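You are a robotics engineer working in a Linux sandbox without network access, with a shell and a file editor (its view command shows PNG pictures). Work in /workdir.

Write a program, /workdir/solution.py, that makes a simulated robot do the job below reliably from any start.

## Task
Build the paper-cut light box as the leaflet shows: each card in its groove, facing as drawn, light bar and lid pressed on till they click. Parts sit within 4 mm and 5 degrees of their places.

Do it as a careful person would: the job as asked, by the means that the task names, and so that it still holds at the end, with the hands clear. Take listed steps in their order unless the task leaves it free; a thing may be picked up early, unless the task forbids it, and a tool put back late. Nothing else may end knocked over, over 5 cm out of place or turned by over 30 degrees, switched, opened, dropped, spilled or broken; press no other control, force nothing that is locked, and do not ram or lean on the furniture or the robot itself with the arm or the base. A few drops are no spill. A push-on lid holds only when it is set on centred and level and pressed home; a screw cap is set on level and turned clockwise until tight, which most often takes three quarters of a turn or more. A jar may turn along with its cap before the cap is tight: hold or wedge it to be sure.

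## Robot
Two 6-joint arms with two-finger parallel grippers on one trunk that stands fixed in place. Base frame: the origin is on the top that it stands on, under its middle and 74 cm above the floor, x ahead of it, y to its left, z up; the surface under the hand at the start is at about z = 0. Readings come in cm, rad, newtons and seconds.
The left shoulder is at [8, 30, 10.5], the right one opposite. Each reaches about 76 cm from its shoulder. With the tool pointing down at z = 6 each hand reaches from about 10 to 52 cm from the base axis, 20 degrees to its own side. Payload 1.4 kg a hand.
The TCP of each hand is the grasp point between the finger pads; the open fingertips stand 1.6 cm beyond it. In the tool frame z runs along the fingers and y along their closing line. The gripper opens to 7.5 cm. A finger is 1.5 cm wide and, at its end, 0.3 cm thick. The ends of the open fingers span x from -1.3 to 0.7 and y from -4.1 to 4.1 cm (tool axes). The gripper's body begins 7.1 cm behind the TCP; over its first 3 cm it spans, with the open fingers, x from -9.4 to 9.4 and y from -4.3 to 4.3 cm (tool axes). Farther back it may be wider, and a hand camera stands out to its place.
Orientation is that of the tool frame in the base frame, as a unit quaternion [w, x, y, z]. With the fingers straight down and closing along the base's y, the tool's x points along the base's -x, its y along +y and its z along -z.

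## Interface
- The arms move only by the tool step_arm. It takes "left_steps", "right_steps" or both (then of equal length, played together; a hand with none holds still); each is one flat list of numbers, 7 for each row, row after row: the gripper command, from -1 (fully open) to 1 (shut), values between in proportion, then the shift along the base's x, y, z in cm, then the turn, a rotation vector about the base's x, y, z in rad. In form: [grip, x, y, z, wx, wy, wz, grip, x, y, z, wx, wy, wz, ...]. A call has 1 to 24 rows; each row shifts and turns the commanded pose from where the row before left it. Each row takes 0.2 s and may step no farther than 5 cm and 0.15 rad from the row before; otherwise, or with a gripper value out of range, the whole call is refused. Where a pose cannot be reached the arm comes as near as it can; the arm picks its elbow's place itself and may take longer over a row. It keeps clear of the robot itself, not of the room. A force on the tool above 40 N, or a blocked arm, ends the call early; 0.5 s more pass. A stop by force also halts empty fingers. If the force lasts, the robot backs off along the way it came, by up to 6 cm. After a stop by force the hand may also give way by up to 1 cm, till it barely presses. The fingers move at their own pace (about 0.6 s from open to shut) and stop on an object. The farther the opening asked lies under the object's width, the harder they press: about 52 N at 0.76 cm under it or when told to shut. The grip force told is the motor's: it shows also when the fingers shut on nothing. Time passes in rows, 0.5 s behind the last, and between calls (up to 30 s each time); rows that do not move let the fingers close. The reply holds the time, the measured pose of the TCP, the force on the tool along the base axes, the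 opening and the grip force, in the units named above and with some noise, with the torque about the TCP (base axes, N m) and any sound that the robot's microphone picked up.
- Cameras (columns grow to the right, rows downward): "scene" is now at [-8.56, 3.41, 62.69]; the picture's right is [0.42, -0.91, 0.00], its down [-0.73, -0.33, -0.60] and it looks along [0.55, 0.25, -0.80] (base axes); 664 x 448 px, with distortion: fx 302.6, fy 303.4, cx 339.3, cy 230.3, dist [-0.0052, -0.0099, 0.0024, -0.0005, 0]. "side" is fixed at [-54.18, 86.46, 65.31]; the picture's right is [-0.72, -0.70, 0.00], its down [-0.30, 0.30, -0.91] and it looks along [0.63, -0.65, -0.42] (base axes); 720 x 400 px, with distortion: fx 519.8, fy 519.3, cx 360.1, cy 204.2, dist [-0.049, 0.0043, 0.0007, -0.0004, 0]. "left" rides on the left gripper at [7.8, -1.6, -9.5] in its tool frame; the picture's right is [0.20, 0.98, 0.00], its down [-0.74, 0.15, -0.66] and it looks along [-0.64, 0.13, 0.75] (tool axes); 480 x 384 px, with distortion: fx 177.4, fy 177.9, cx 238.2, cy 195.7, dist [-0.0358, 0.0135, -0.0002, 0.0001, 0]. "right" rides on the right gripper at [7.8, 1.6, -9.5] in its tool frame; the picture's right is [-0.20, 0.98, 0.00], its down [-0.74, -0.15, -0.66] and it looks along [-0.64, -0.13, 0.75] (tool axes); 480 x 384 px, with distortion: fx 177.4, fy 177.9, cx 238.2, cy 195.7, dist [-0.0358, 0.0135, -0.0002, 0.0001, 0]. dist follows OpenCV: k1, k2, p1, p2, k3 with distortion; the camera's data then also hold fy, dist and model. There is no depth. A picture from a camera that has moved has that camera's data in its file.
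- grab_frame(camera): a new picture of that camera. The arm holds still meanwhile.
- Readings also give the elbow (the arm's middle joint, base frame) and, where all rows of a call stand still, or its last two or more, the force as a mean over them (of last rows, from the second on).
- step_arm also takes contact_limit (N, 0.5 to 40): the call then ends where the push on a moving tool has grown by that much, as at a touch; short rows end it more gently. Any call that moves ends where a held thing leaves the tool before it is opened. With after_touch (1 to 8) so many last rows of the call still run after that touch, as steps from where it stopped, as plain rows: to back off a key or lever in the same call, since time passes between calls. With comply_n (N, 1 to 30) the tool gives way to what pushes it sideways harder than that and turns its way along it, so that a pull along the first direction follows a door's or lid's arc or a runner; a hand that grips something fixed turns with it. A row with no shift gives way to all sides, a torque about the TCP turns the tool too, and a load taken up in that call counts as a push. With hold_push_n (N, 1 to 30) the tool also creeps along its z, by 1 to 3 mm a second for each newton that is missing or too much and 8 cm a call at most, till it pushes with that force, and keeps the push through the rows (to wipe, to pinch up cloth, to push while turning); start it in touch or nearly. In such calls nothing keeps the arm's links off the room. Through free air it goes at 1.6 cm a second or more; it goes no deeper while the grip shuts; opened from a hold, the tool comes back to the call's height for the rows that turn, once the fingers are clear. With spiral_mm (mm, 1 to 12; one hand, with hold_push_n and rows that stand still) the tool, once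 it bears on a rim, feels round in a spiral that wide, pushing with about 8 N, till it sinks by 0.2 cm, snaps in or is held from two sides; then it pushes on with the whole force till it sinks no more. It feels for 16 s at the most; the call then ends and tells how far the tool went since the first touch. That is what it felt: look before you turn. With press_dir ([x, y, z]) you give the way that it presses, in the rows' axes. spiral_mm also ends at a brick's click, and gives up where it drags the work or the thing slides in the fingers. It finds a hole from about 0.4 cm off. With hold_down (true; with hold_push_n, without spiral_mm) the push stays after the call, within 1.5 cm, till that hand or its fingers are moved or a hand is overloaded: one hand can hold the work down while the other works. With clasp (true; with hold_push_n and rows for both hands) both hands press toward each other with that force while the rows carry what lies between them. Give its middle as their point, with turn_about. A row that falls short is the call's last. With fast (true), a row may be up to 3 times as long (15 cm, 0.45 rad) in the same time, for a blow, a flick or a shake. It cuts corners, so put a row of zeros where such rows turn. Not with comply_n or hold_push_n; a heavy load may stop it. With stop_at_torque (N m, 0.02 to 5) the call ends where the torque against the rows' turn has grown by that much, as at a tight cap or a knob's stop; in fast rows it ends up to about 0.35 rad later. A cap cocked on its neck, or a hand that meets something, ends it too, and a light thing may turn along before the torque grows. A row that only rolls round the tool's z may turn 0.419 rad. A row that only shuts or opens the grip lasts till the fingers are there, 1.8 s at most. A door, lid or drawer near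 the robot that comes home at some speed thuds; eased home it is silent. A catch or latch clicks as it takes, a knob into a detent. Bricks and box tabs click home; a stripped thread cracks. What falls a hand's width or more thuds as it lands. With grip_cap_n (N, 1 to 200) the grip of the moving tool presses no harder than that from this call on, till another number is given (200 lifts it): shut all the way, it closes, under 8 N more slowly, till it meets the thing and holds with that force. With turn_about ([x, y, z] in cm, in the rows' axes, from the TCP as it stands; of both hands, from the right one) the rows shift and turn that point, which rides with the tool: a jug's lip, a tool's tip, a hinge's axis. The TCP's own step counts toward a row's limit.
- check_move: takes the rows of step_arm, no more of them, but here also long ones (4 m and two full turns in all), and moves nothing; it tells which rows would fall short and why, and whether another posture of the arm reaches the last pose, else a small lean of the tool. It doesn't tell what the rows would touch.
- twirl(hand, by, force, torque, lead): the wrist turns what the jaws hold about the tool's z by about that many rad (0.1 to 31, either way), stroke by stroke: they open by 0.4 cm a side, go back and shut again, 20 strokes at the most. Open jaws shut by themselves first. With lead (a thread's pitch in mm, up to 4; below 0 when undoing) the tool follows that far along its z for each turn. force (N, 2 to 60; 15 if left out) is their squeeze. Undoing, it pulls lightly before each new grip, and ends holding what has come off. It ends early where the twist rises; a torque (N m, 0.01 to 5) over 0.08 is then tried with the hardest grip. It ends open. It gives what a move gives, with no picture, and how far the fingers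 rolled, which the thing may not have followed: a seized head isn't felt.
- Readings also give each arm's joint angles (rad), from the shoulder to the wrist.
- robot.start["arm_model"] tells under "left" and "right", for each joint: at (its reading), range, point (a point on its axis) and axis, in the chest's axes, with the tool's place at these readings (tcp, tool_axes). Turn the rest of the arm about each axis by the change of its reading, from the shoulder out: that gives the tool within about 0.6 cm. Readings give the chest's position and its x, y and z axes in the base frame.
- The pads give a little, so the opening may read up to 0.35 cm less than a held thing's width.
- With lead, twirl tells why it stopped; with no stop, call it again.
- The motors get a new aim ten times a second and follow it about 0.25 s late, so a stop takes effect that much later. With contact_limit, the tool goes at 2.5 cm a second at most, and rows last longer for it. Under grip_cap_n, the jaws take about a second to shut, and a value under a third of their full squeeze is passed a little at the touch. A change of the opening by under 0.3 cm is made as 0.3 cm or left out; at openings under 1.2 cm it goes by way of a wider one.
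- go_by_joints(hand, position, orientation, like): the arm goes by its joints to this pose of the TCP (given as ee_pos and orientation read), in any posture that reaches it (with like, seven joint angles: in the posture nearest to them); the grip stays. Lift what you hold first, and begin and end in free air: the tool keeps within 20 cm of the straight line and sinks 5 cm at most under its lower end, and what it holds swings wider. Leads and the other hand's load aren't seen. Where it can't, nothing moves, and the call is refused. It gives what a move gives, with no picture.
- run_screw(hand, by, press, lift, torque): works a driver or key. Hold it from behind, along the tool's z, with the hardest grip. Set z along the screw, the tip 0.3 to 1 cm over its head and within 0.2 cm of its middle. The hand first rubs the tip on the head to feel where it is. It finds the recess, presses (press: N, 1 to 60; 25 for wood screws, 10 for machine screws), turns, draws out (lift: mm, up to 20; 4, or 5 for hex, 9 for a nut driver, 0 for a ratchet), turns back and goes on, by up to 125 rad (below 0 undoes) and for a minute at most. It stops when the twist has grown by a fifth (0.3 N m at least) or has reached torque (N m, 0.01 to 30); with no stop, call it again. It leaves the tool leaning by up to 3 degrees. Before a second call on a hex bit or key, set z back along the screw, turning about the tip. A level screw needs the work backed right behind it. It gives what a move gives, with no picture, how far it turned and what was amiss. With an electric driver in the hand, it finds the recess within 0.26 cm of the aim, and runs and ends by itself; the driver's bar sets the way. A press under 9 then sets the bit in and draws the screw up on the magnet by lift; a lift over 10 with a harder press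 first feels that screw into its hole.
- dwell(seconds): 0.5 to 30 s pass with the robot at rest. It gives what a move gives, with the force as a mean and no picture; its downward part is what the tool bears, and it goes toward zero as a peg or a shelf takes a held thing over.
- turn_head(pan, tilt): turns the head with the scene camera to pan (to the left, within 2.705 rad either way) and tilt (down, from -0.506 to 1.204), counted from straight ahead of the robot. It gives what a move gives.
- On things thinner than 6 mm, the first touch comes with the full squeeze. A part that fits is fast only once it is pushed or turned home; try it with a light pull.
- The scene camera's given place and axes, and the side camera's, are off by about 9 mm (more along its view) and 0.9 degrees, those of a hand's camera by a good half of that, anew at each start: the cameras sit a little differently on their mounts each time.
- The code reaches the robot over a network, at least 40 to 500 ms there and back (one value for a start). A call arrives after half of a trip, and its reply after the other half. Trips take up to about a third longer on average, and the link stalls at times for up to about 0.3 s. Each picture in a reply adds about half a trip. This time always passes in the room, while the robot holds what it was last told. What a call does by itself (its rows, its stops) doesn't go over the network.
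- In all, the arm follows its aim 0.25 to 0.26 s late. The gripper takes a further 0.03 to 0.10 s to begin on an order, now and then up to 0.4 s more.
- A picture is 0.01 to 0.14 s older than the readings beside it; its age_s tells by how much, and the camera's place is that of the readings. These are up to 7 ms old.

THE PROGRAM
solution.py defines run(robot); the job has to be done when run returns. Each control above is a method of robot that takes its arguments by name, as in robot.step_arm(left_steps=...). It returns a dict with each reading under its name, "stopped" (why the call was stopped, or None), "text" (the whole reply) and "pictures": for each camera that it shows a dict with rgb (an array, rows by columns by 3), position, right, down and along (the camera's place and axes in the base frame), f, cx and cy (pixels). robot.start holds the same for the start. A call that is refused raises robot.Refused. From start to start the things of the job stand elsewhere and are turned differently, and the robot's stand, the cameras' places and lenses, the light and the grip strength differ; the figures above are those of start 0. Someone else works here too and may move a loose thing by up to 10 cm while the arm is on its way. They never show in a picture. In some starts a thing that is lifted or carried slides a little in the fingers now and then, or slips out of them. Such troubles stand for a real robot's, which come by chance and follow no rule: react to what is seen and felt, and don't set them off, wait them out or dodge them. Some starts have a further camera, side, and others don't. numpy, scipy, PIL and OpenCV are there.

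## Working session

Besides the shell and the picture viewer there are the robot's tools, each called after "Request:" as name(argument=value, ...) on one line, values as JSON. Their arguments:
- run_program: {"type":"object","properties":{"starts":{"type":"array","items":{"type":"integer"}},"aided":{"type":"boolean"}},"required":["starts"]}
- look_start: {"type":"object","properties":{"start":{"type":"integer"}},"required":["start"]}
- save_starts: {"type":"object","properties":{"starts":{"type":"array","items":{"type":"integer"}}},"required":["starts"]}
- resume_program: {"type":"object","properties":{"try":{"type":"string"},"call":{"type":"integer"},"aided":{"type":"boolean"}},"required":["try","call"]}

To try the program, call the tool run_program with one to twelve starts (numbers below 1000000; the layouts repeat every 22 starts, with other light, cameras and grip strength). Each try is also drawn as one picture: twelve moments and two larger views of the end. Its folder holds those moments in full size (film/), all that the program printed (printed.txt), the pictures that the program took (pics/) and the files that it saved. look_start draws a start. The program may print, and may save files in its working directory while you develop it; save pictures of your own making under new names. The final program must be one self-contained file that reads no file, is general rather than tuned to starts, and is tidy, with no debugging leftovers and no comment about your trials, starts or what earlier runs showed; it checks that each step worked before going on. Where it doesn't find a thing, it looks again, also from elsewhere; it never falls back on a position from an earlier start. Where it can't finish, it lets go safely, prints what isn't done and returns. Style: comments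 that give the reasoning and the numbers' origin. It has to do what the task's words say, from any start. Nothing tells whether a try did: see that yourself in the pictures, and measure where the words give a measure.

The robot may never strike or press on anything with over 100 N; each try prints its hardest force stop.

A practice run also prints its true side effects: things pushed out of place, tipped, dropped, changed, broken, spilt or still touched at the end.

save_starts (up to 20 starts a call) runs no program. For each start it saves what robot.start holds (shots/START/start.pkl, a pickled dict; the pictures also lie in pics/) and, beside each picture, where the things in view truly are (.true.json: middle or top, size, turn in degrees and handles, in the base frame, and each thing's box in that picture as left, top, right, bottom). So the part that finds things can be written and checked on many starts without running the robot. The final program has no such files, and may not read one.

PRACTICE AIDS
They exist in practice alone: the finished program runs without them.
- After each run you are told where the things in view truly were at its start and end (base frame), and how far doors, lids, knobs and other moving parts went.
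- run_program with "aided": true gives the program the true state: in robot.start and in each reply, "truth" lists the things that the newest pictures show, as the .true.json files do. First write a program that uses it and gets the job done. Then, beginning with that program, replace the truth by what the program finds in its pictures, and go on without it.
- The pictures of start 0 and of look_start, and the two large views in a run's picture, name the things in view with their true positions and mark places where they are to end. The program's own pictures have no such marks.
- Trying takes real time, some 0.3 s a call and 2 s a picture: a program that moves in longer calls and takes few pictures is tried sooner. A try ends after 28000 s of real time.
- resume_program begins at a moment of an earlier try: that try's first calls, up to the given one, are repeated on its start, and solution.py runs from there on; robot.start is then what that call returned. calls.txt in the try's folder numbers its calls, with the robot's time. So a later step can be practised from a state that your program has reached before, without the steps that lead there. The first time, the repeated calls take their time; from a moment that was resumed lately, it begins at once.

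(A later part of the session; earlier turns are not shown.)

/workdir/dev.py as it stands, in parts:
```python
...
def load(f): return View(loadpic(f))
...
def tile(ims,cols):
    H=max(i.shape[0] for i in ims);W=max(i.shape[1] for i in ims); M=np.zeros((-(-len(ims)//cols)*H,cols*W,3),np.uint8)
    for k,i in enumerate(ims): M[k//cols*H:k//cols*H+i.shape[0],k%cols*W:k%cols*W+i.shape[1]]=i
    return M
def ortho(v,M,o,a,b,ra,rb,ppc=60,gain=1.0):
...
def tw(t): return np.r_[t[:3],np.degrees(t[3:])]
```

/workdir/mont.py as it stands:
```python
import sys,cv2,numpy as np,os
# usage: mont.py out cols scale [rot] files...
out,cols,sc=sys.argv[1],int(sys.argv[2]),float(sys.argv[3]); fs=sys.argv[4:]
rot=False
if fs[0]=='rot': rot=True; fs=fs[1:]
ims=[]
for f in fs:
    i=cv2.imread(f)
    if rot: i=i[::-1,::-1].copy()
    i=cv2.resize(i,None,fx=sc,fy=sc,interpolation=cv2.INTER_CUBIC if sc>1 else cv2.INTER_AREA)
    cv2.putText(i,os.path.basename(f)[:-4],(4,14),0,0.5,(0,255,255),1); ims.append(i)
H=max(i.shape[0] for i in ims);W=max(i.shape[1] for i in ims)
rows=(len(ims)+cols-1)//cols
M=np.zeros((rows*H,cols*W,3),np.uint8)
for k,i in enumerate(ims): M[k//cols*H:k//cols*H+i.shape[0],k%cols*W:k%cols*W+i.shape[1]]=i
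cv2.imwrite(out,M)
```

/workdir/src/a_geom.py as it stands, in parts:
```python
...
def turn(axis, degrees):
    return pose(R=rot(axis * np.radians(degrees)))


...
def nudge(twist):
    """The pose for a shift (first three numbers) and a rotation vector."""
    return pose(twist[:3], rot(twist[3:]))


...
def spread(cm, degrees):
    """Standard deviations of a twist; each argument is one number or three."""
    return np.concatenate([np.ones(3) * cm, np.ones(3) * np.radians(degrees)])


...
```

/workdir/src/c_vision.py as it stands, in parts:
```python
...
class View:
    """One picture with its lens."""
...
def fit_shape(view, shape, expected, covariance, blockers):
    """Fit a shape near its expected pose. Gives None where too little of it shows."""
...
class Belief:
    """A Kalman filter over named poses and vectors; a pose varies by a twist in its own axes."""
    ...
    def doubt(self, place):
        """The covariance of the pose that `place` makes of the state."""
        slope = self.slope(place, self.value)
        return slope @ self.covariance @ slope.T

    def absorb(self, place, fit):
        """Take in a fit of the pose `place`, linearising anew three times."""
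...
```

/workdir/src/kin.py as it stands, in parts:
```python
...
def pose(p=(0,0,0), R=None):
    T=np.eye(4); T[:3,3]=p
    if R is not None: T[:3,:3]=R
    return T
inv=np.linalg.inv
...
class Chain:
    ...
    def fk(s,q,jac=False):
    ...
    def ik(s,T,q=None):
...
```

View /workdir/v/a.png

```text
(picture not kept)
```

```bash
cd /workdir && cat > t8.py <<'E'
exec(open('src/kin.py').read())
exec(open('dev.py').read())
from scipy.optimize import least_squares
c=pickle.load(open('cams005.pkl','rb'))
st=pickle.load(open('shots/10/start.pkl','rb'))
W=pose([25,13,.9])
for h in('left','right'):
    ch=Chain(st,h); MO=inv(ch.T0)@View(st['pictures'][h]).told; MO[:3,3]=[7.785,-1.617 if h=='left' else 1.617,-9.5]
    D=[]
    for k,T in c.items():
        if k[4:]!=h: continue
        v=load('runs/005_start10/pics/'+k)
        bl=[(inv(MO)@pose(s*3.75*Y),FINGERS[s].planes,.5) for s in(-1,1)]
        f=fit_shape(v,CASE,inv(T)@W,np.diag(spread(.2,1)**2),bl)
        q,m=ch.ik(v.told@inv(MO)); D.append((k,q,f,np.linalg.cholesky(f.information).T))
    b=Belief(); b.set('m',MO,spread(.4,.5)); v=View(st['pictures'][h])
    for s in(-1,1,-1,1):
        pl=lambda x:inv(x['m'])@pose(s*3.75*Y); f=fit_shape(v,FINGERS[s],pl(b.value),b.doubt(pl),[]); b.absorb(pl,f)
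    print(h,'mount by fingers',tw(gap(MO,b['m'])),tw(np.sqrt(np.diag(b.covariance))))
    for name,use in (('offs',[1,0,0]),('offs+mount',[1,1,0]),('offs+mount+base',[1,1,1]),('mount+base',[0,2,1])):
        sd=np.r_[np.ones(6)*(.04 if use[0] else 1e-6),[spread(1e-4,1e-4),spread(.4,.5),spread(.8,4)][use[1]],spread(.5,1) if use[2] else spread(1e-4,1e-4)]
        def errs(x): return [gap(f.M,inv(nudge(x[12:18])@ch.fk(q+x[:6])@MO@nudge(x[6:12]))@W) for k,q,f,L in D]
        r=least_squares(lambda z:np.r_[np.concatenate([d[3]@e for d,e in zip(D,errs(z*sd))]),z],np.zeros(18)); x=r.x*sd
        print(name,'chi2',round(2*r.cost),'n',6*len(D),np.degrees(x[:6]),tw(x[6:12]),tw(x[12:]))
        if name=='offs+mount':
            for d,e in zip(D,errs(x)): print('   ',d[0],tw(e),d[1])
E
python t8.py
```

```text
left mount by fingers [ 0.25  0.03 -0.17 -0.06  0.3   0.04] [0.11 0.05 0.05 0.27 0.41 0.24]
offs chi2 6560 n 54 [-1.23  0.2  -0.07  1.18  0.8   4.69] [ 0. -0. -0.  0.  0.  0.] [ 0. -0. -0.  0.  0. -0.]
offs+mount chi2 1330 n 54 [-0.77  0.71 -0.56  1.38  1.06  5.02] [ 0.04 -0.1  -0.14 -0.02  0.41  0.03] [ 0.  0. -0. -0.  0. -0.]
    018_left [ 0.01 -0.06  0.05 -0.48 -0.34 -0.15] [ 0.75  0.47  1.11  1.49  1.57 -0.01]
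    021_left [ 0.12  0.08 -0.   -0.03 -0.58 -0.04] [ 0.9   0.34  1.33  1.43  1.54 -0.64]
    023_left [ 0.07  0.14 -0.06 -0.05 -0.48 -0.19] [ 1.05  0.29  1.4   1.41  1.54 -0.52]
    026_left [-0.   -0.05 -0.04 -0.16 -0.43 -0.33] [ 0.93  0.16  1.55  1.41  1.54 -0.64]
    028_left [ 0.13 -0.29  0.02 -0.49 -0.76 -0.36] [ 0.76  0.19  1.53  1.41  1.55 -0.8 ]
    031_left [ 0.09  0.04 -0.11 -0.28 -0.49 -0.04] [ 1.09 -0.11  1.85  1.41  1.55 -1.24]
    033_left [ 0.11  0.07  0.01 -0.01 -0.52 -0.67] [ 0.59 -0.15  1.59  1.42  1.16 -0.93]
    038_left [ 0.1  -0.16  0.13 -0.43 -0.87 -0.47] [0.24 0.01 1.72 1.43 1.57 1.27]
    041_left [ 0.09 -0.02  0.1  -0.3  -0.71 -0.09] [ 0.34 -0.05  1.8   1.42  1.57  1.73]
offs+mount+base chi2 824 n 54 [-0.74  1.25  0.03  1.21  0.47  5.27] [ 0.12  0.18 -0.57 -0.52  0.39 -0.04] [ 0.42  0.31 -0.84  0.21 -1.6  -0.56]
mount+base chi2 2564 n 54 [0. 0. 0. 0. 0. 0.] [-0.62  0.28 -0.51  0.81  2.96 -4.28] [ 0.45  0.63 -1.    1.2  -0.91  0.73]
right mount by fingers [-0.2  -0.09  0.55 -0.    0.02  0.3 ] [0.11 0.05 0.04 0.26 0.41 0.24]
offs chi2 2672 n 42 [-0.64  1.06 -0.09  1.59  2.08  1.56] [-0.  0.  0. -0. -0. -0.] [ 0.  0.  0. -0. -0.  0.]
offs+mount chi2 1425 n 42 [-0.13  3.05 -1.94  2.89  1.79  2.06] [-0.45  0.53 -0.31 -0.77 -0.27  0.1 ] [ 0.  0. -0. -0.  0.  0.]
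    064_right [ 0.08 -0.1  -0.01  0.02 -0.9  -0.04] [ 1.07  0.41  0.99  1.13  1.28 -0.37]
    068_right [ 0.08  0.06  0.    0.16 -0.83  0.02] [ 1.1   0.52  0.96  1.16  1.33 -0.4 ]
    071_right [ 0.13  0.03 -0.    0.22 -0.83 -0.03] [ 1.12  0.58  0.96  1.16  1.37 -0.4 ]
    075_right [ 0.18  0.12 -0.2   0.5  -0.51  0.31] [1.25 0.47 1.   1.17 1.57 0.01]
    078_right [ 0.13  0.44 -0.19  0.94 -0.42  0.66] [1.21 0.34 1.22 1.05 1.78 0.33]
    080_right [ 0.54  0.32 -0.3   1.11 -0.3   0.36] [1.45 0.26 1.3  1.07 1.92 0.57]
    085_right [ 0.33  0.33 -0.21  1.23 -0.42  0.64] [1.46 0.2  1.29 1.16 1.94 0.56]
offs+mount+base chi2 485 n 42 [-0.52  0.93  2.31  1.13  2.63  3.34] [-0.19  0.2  -0.58 -0.48 -0.16  0.15] [ 0.86  0.57  0.25  1.06 -0.47  1.98]
mount+base chi2 2458 n 42 [-0. -0.  0.  0.  0. -0.] [ 1.58  2.3  -1.64 -3.67 -4.54  2.49] [ 1.39 -3.49 -2.4  -6.11  1.39  2.52]
```

```bash
cd /workdir && P=runs/006_start10/pics && python mont.py v/a.png 3 1.3 rot $P/003_left.png $P/006_left.png $P/008_left.png $P/011_left.png $P/013_left.png $P/016_left.png $P/018_left.png $P/021_left.png runs/005_start10/pics/083_right.png
```

```text
(no output)
```

View /workdir/v/a.png

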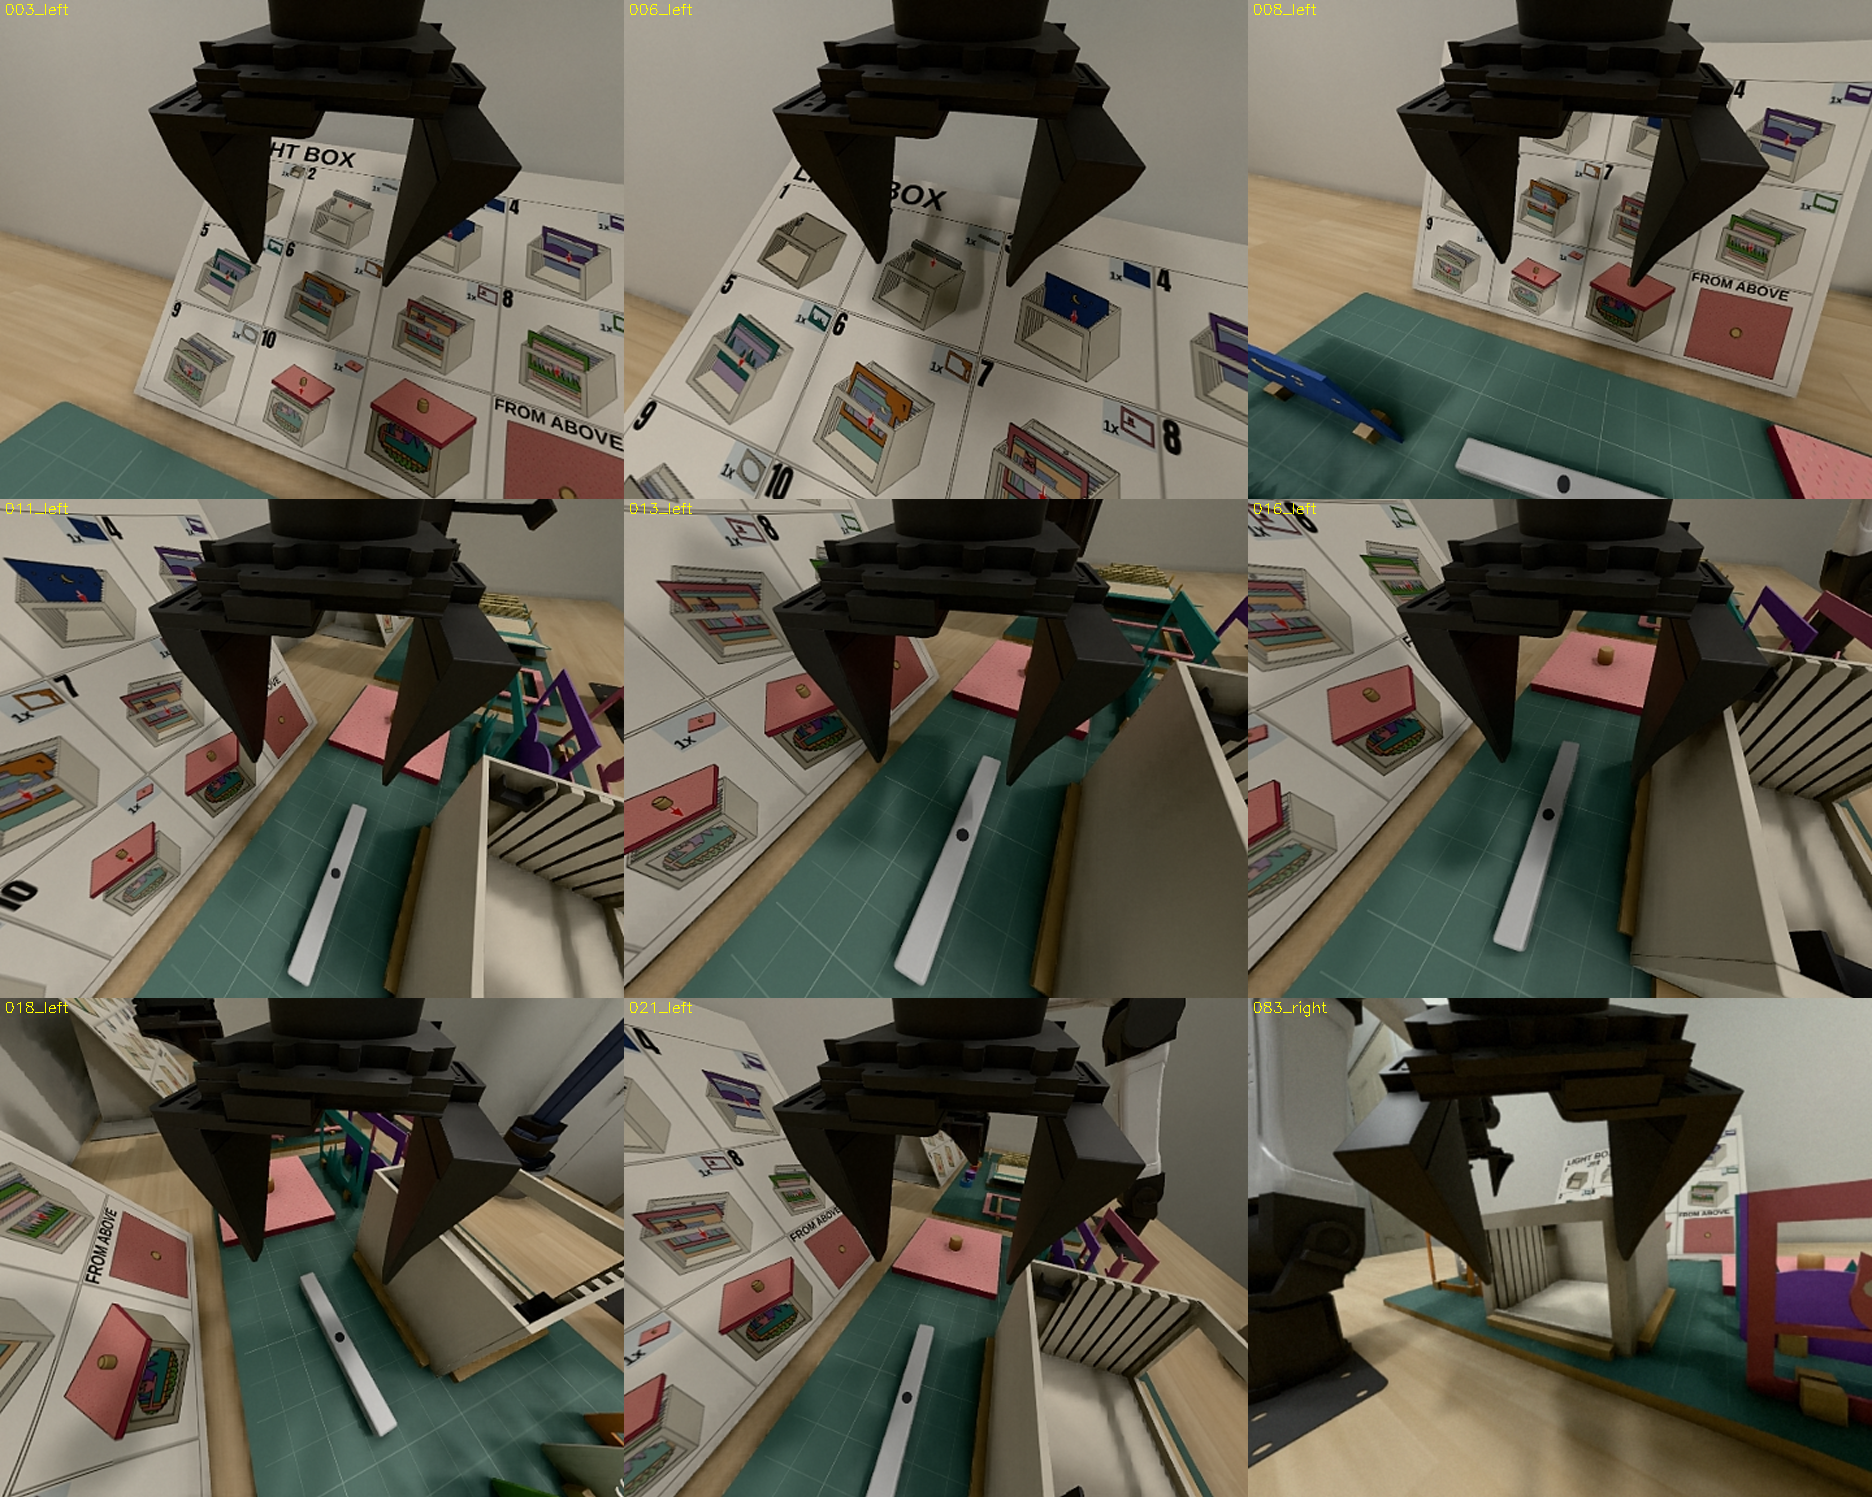

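```bash
cd /workdir && cat > t9.py <<'E'
exec(open('src/kin.py').read())
exec(open('dev.py').read())
st=pickle.load(open('shots/10/start.pkl','rb'))
tr={t['name']:t for f in glob.glob('shots/10/pics/*.true.json') for t in json.load(open(f))['things']}
print(tr['light box lid'],tr['battery light bar'])
W=pose([25,13,.9]); OFF={'left':np.radians([-.77,.71,-.56,1.38,1.06,5.02]),'right':np.radians([-.64,1.06,-.09,1.59,2.08,1.56])}
def cam(k):
    v=load('runs/'+k); h=k.split('_')[-1]; ch=Chain(st,h); MO=inv(ch.T0)@View(st['pictures'][h]).told
    q,m=ch.ik(v.told@inv(MO)); T=ch.fk(q+OFF[h])@MO
    bl=[(inv(MO)@pose(s*3.75*Y),FINGERS[s].planes,.5) for s in(-1,1)]
    f=fit_shape(v,CASE,inv(T)@W,np.diag(spread(.5,1.5)**2),bl); print(k,f.support); return v,f.M@inv(W)
L=pose(tr['light box lid']['centre'][:2]+[.9])@turn(Z,tr['light box lid']['yaw']+90)
ims=[]
v,M=cam('006_start10/pics/021_left'); ims+=[ortho(v,M@L,(0,7.9,0),X,Z,(-8,8),(-1,3),55,1.3),ortho(v,M@L,(0,0,0),X,Z,(-4,4),(0,4),55,1.3)]
v,M=cam('005_start10/pics/088_right'); ims+=[ortho(v,M@L,(0,0,1.0),-Y,X,(-9,9),(-8,8),45,1.3)]
v,M=cam('005_start10/pics/083_right'); ims+=[ortho(v,M,(18.3,-7.5,.9),-Y,Z,(-8,8),(-1,11),55,1.5)]
v,M=cam('005_start10/pics/080_right'); ims+=[ortho(v,M,(28.2,-7.5,.9),-Y,Z,(-8,8),(-1,11),55,1.5),ortho(v,M,(22.8,33.5,.9),-Y,Z,(-8,8),(-1,11),55,1.5)]
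v,M=cam('005_start10/pics/043_left'); ims+=[ortho(v,M,(32.4,33.5,.9),-Y,Z,(-8,8),(-1,11),55,1.5),ortho(v,M,(30,33.5,1.9),-Y,X,(-8,8),(-5,7),55,1.5)]
cv2.imwrite('v/a.png',np.vstack([np.pad(t,((0,0),(0,1800-t.shape[1]),(0,0))) for t in (tile(ims[:2],2),tile(ims[2:],2))]))
E
python t9.py
```

```text
{'name': 'light box lid', 'centre': [39.1, -7.5, 2.4], 'size': [15.8, 14.2, 3.0], 'yaw': -90.0, 'tilt': 0, 'foot_top_z': [0.9, 3.9]} {'name': 'battery light bar', 'centre': [38.3, 15.0, 1.7], 'size': [13.9, 1.6, 1.6], 'yaw': -85.0, 'tilt': 0, 'foot_top_z': [0.9, 2.5], 'box': [-4, 40, 176, 104]}
006_start10/pics/021_left 0.8883041023434761
005_start10/pics/088_right 0.8121269102556206
005_start10/pics/083_right 0.7688546183347387
005_start10/pics/080_right 0.7504130992471837
005_start10/pics/043_left 0.9125236717243058
```

View /workdir/v/a.png

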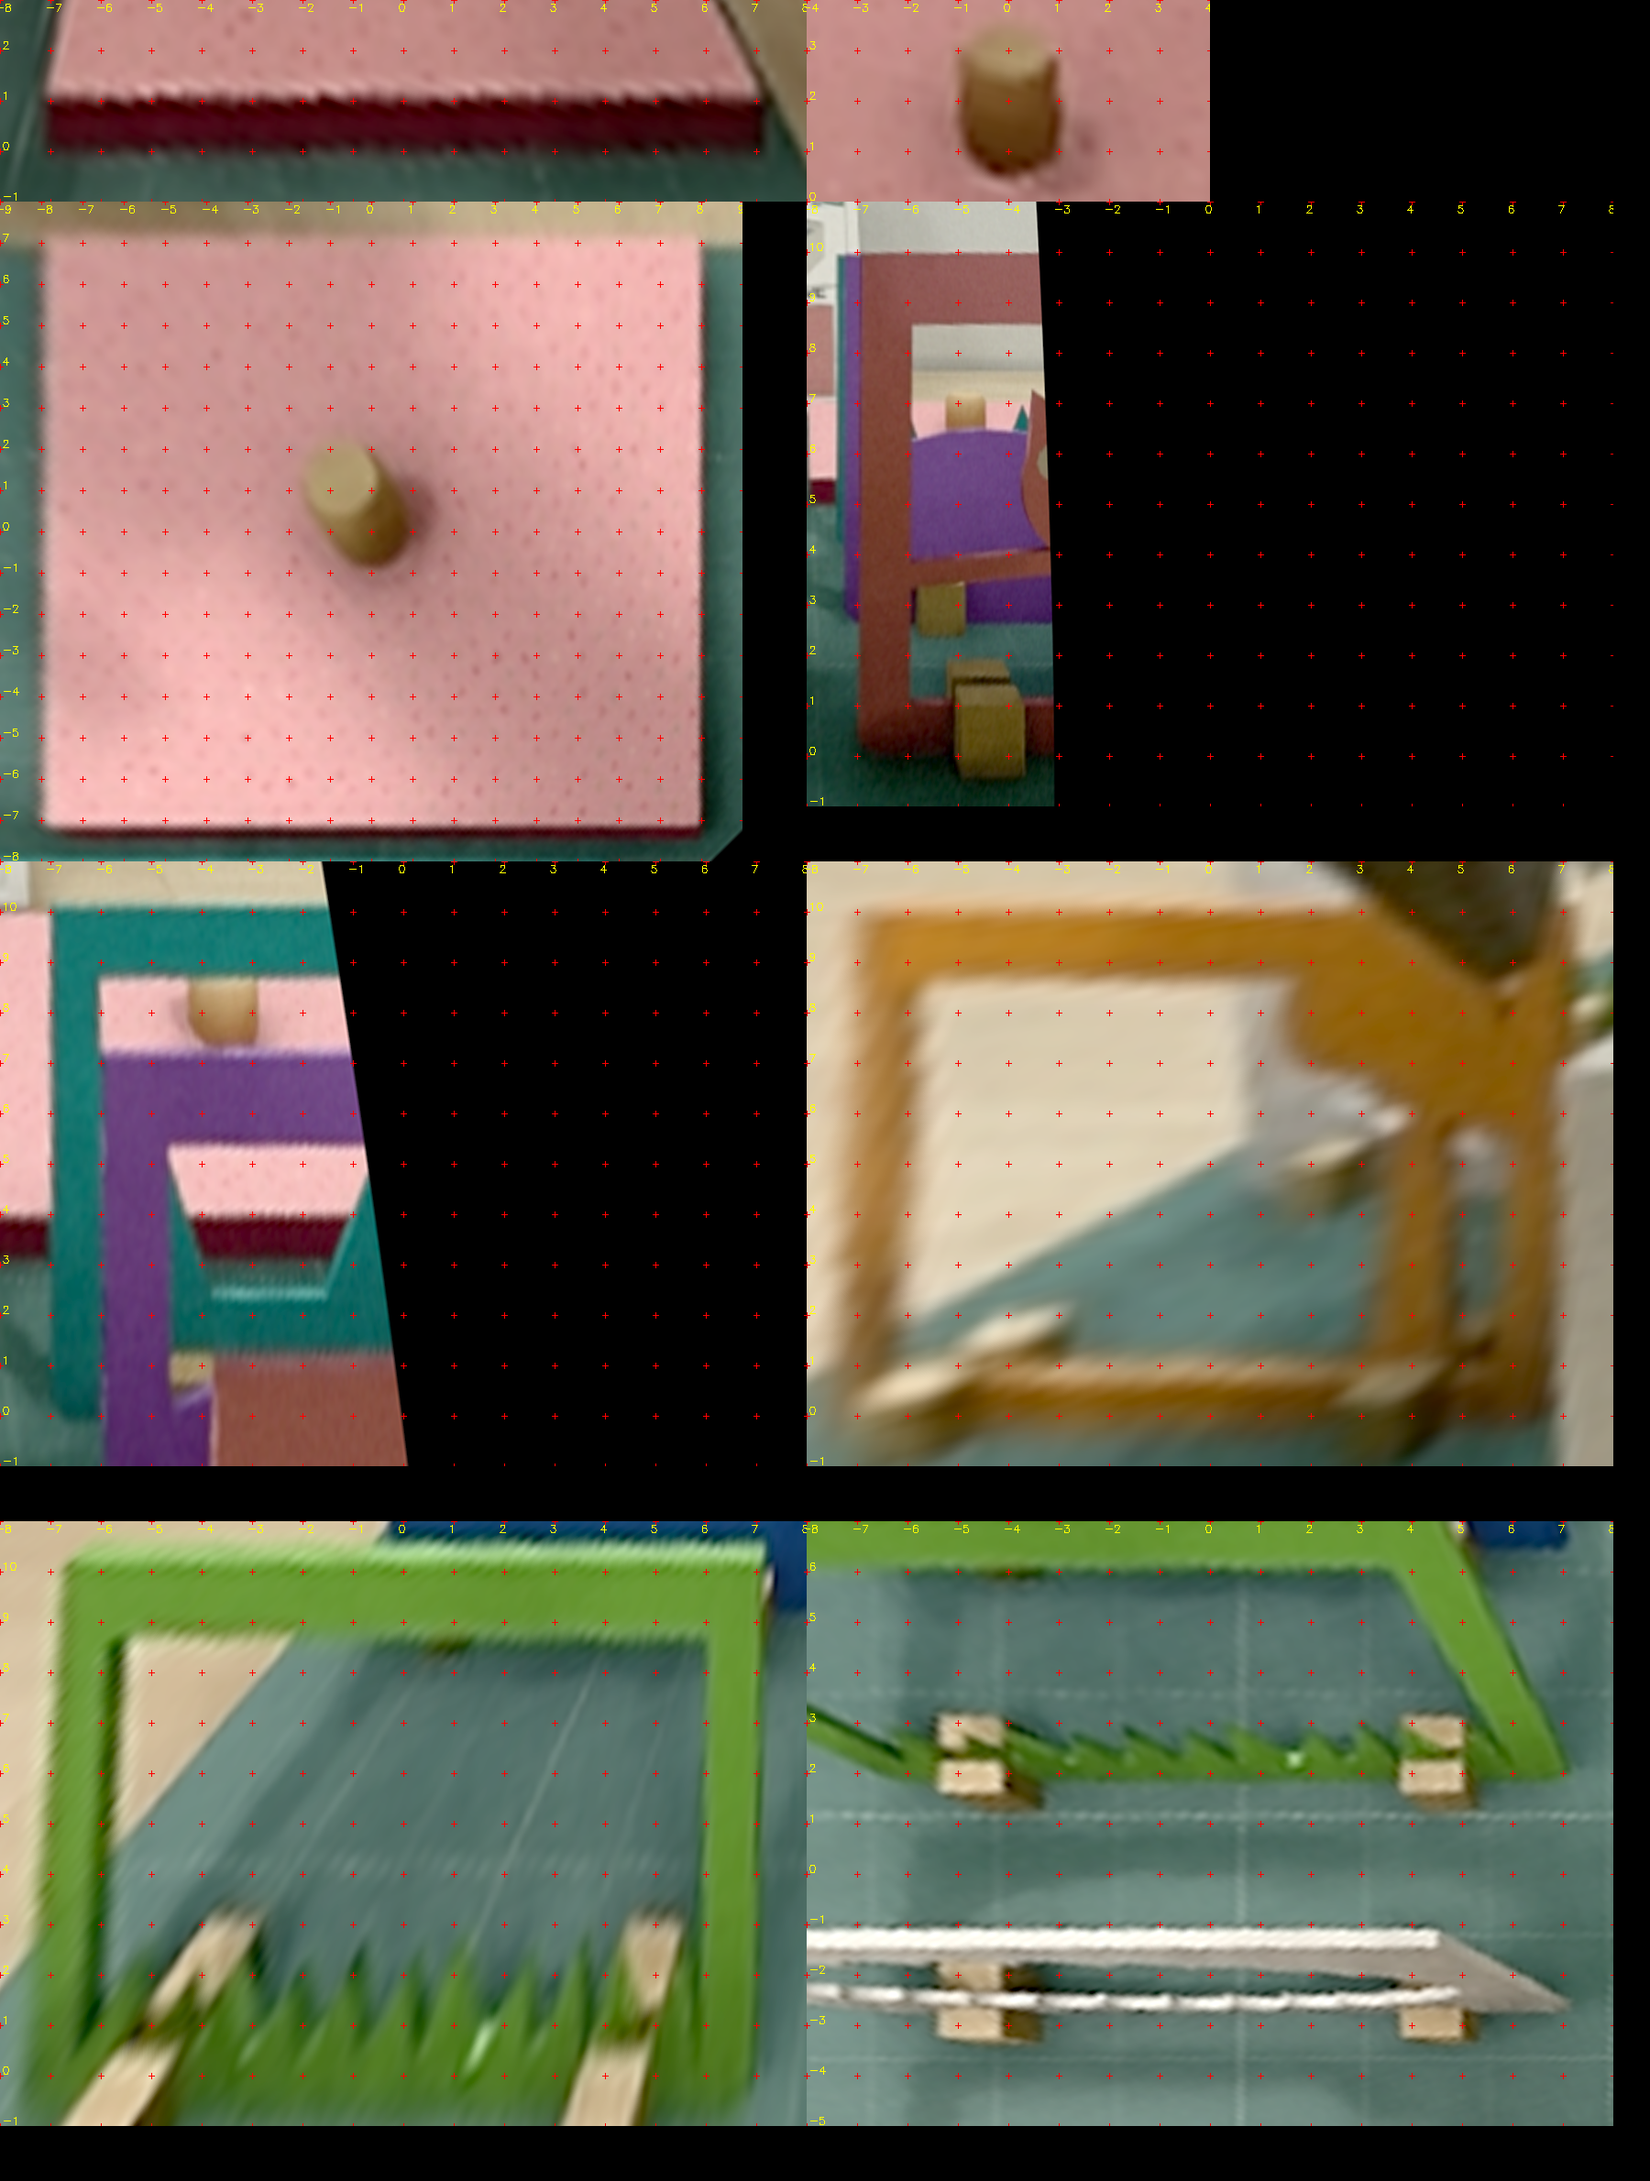

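```bash
cd /workdir
python mont.py v/a.png 4 0.7 $(for s in 0 1 2 3 4 5 6 7 8 9 10 11 12 13 14 15 16 17 18 19 20 21; do echo shots/$s/pics/000_scene.png; done)
```

```text
(no output)
```

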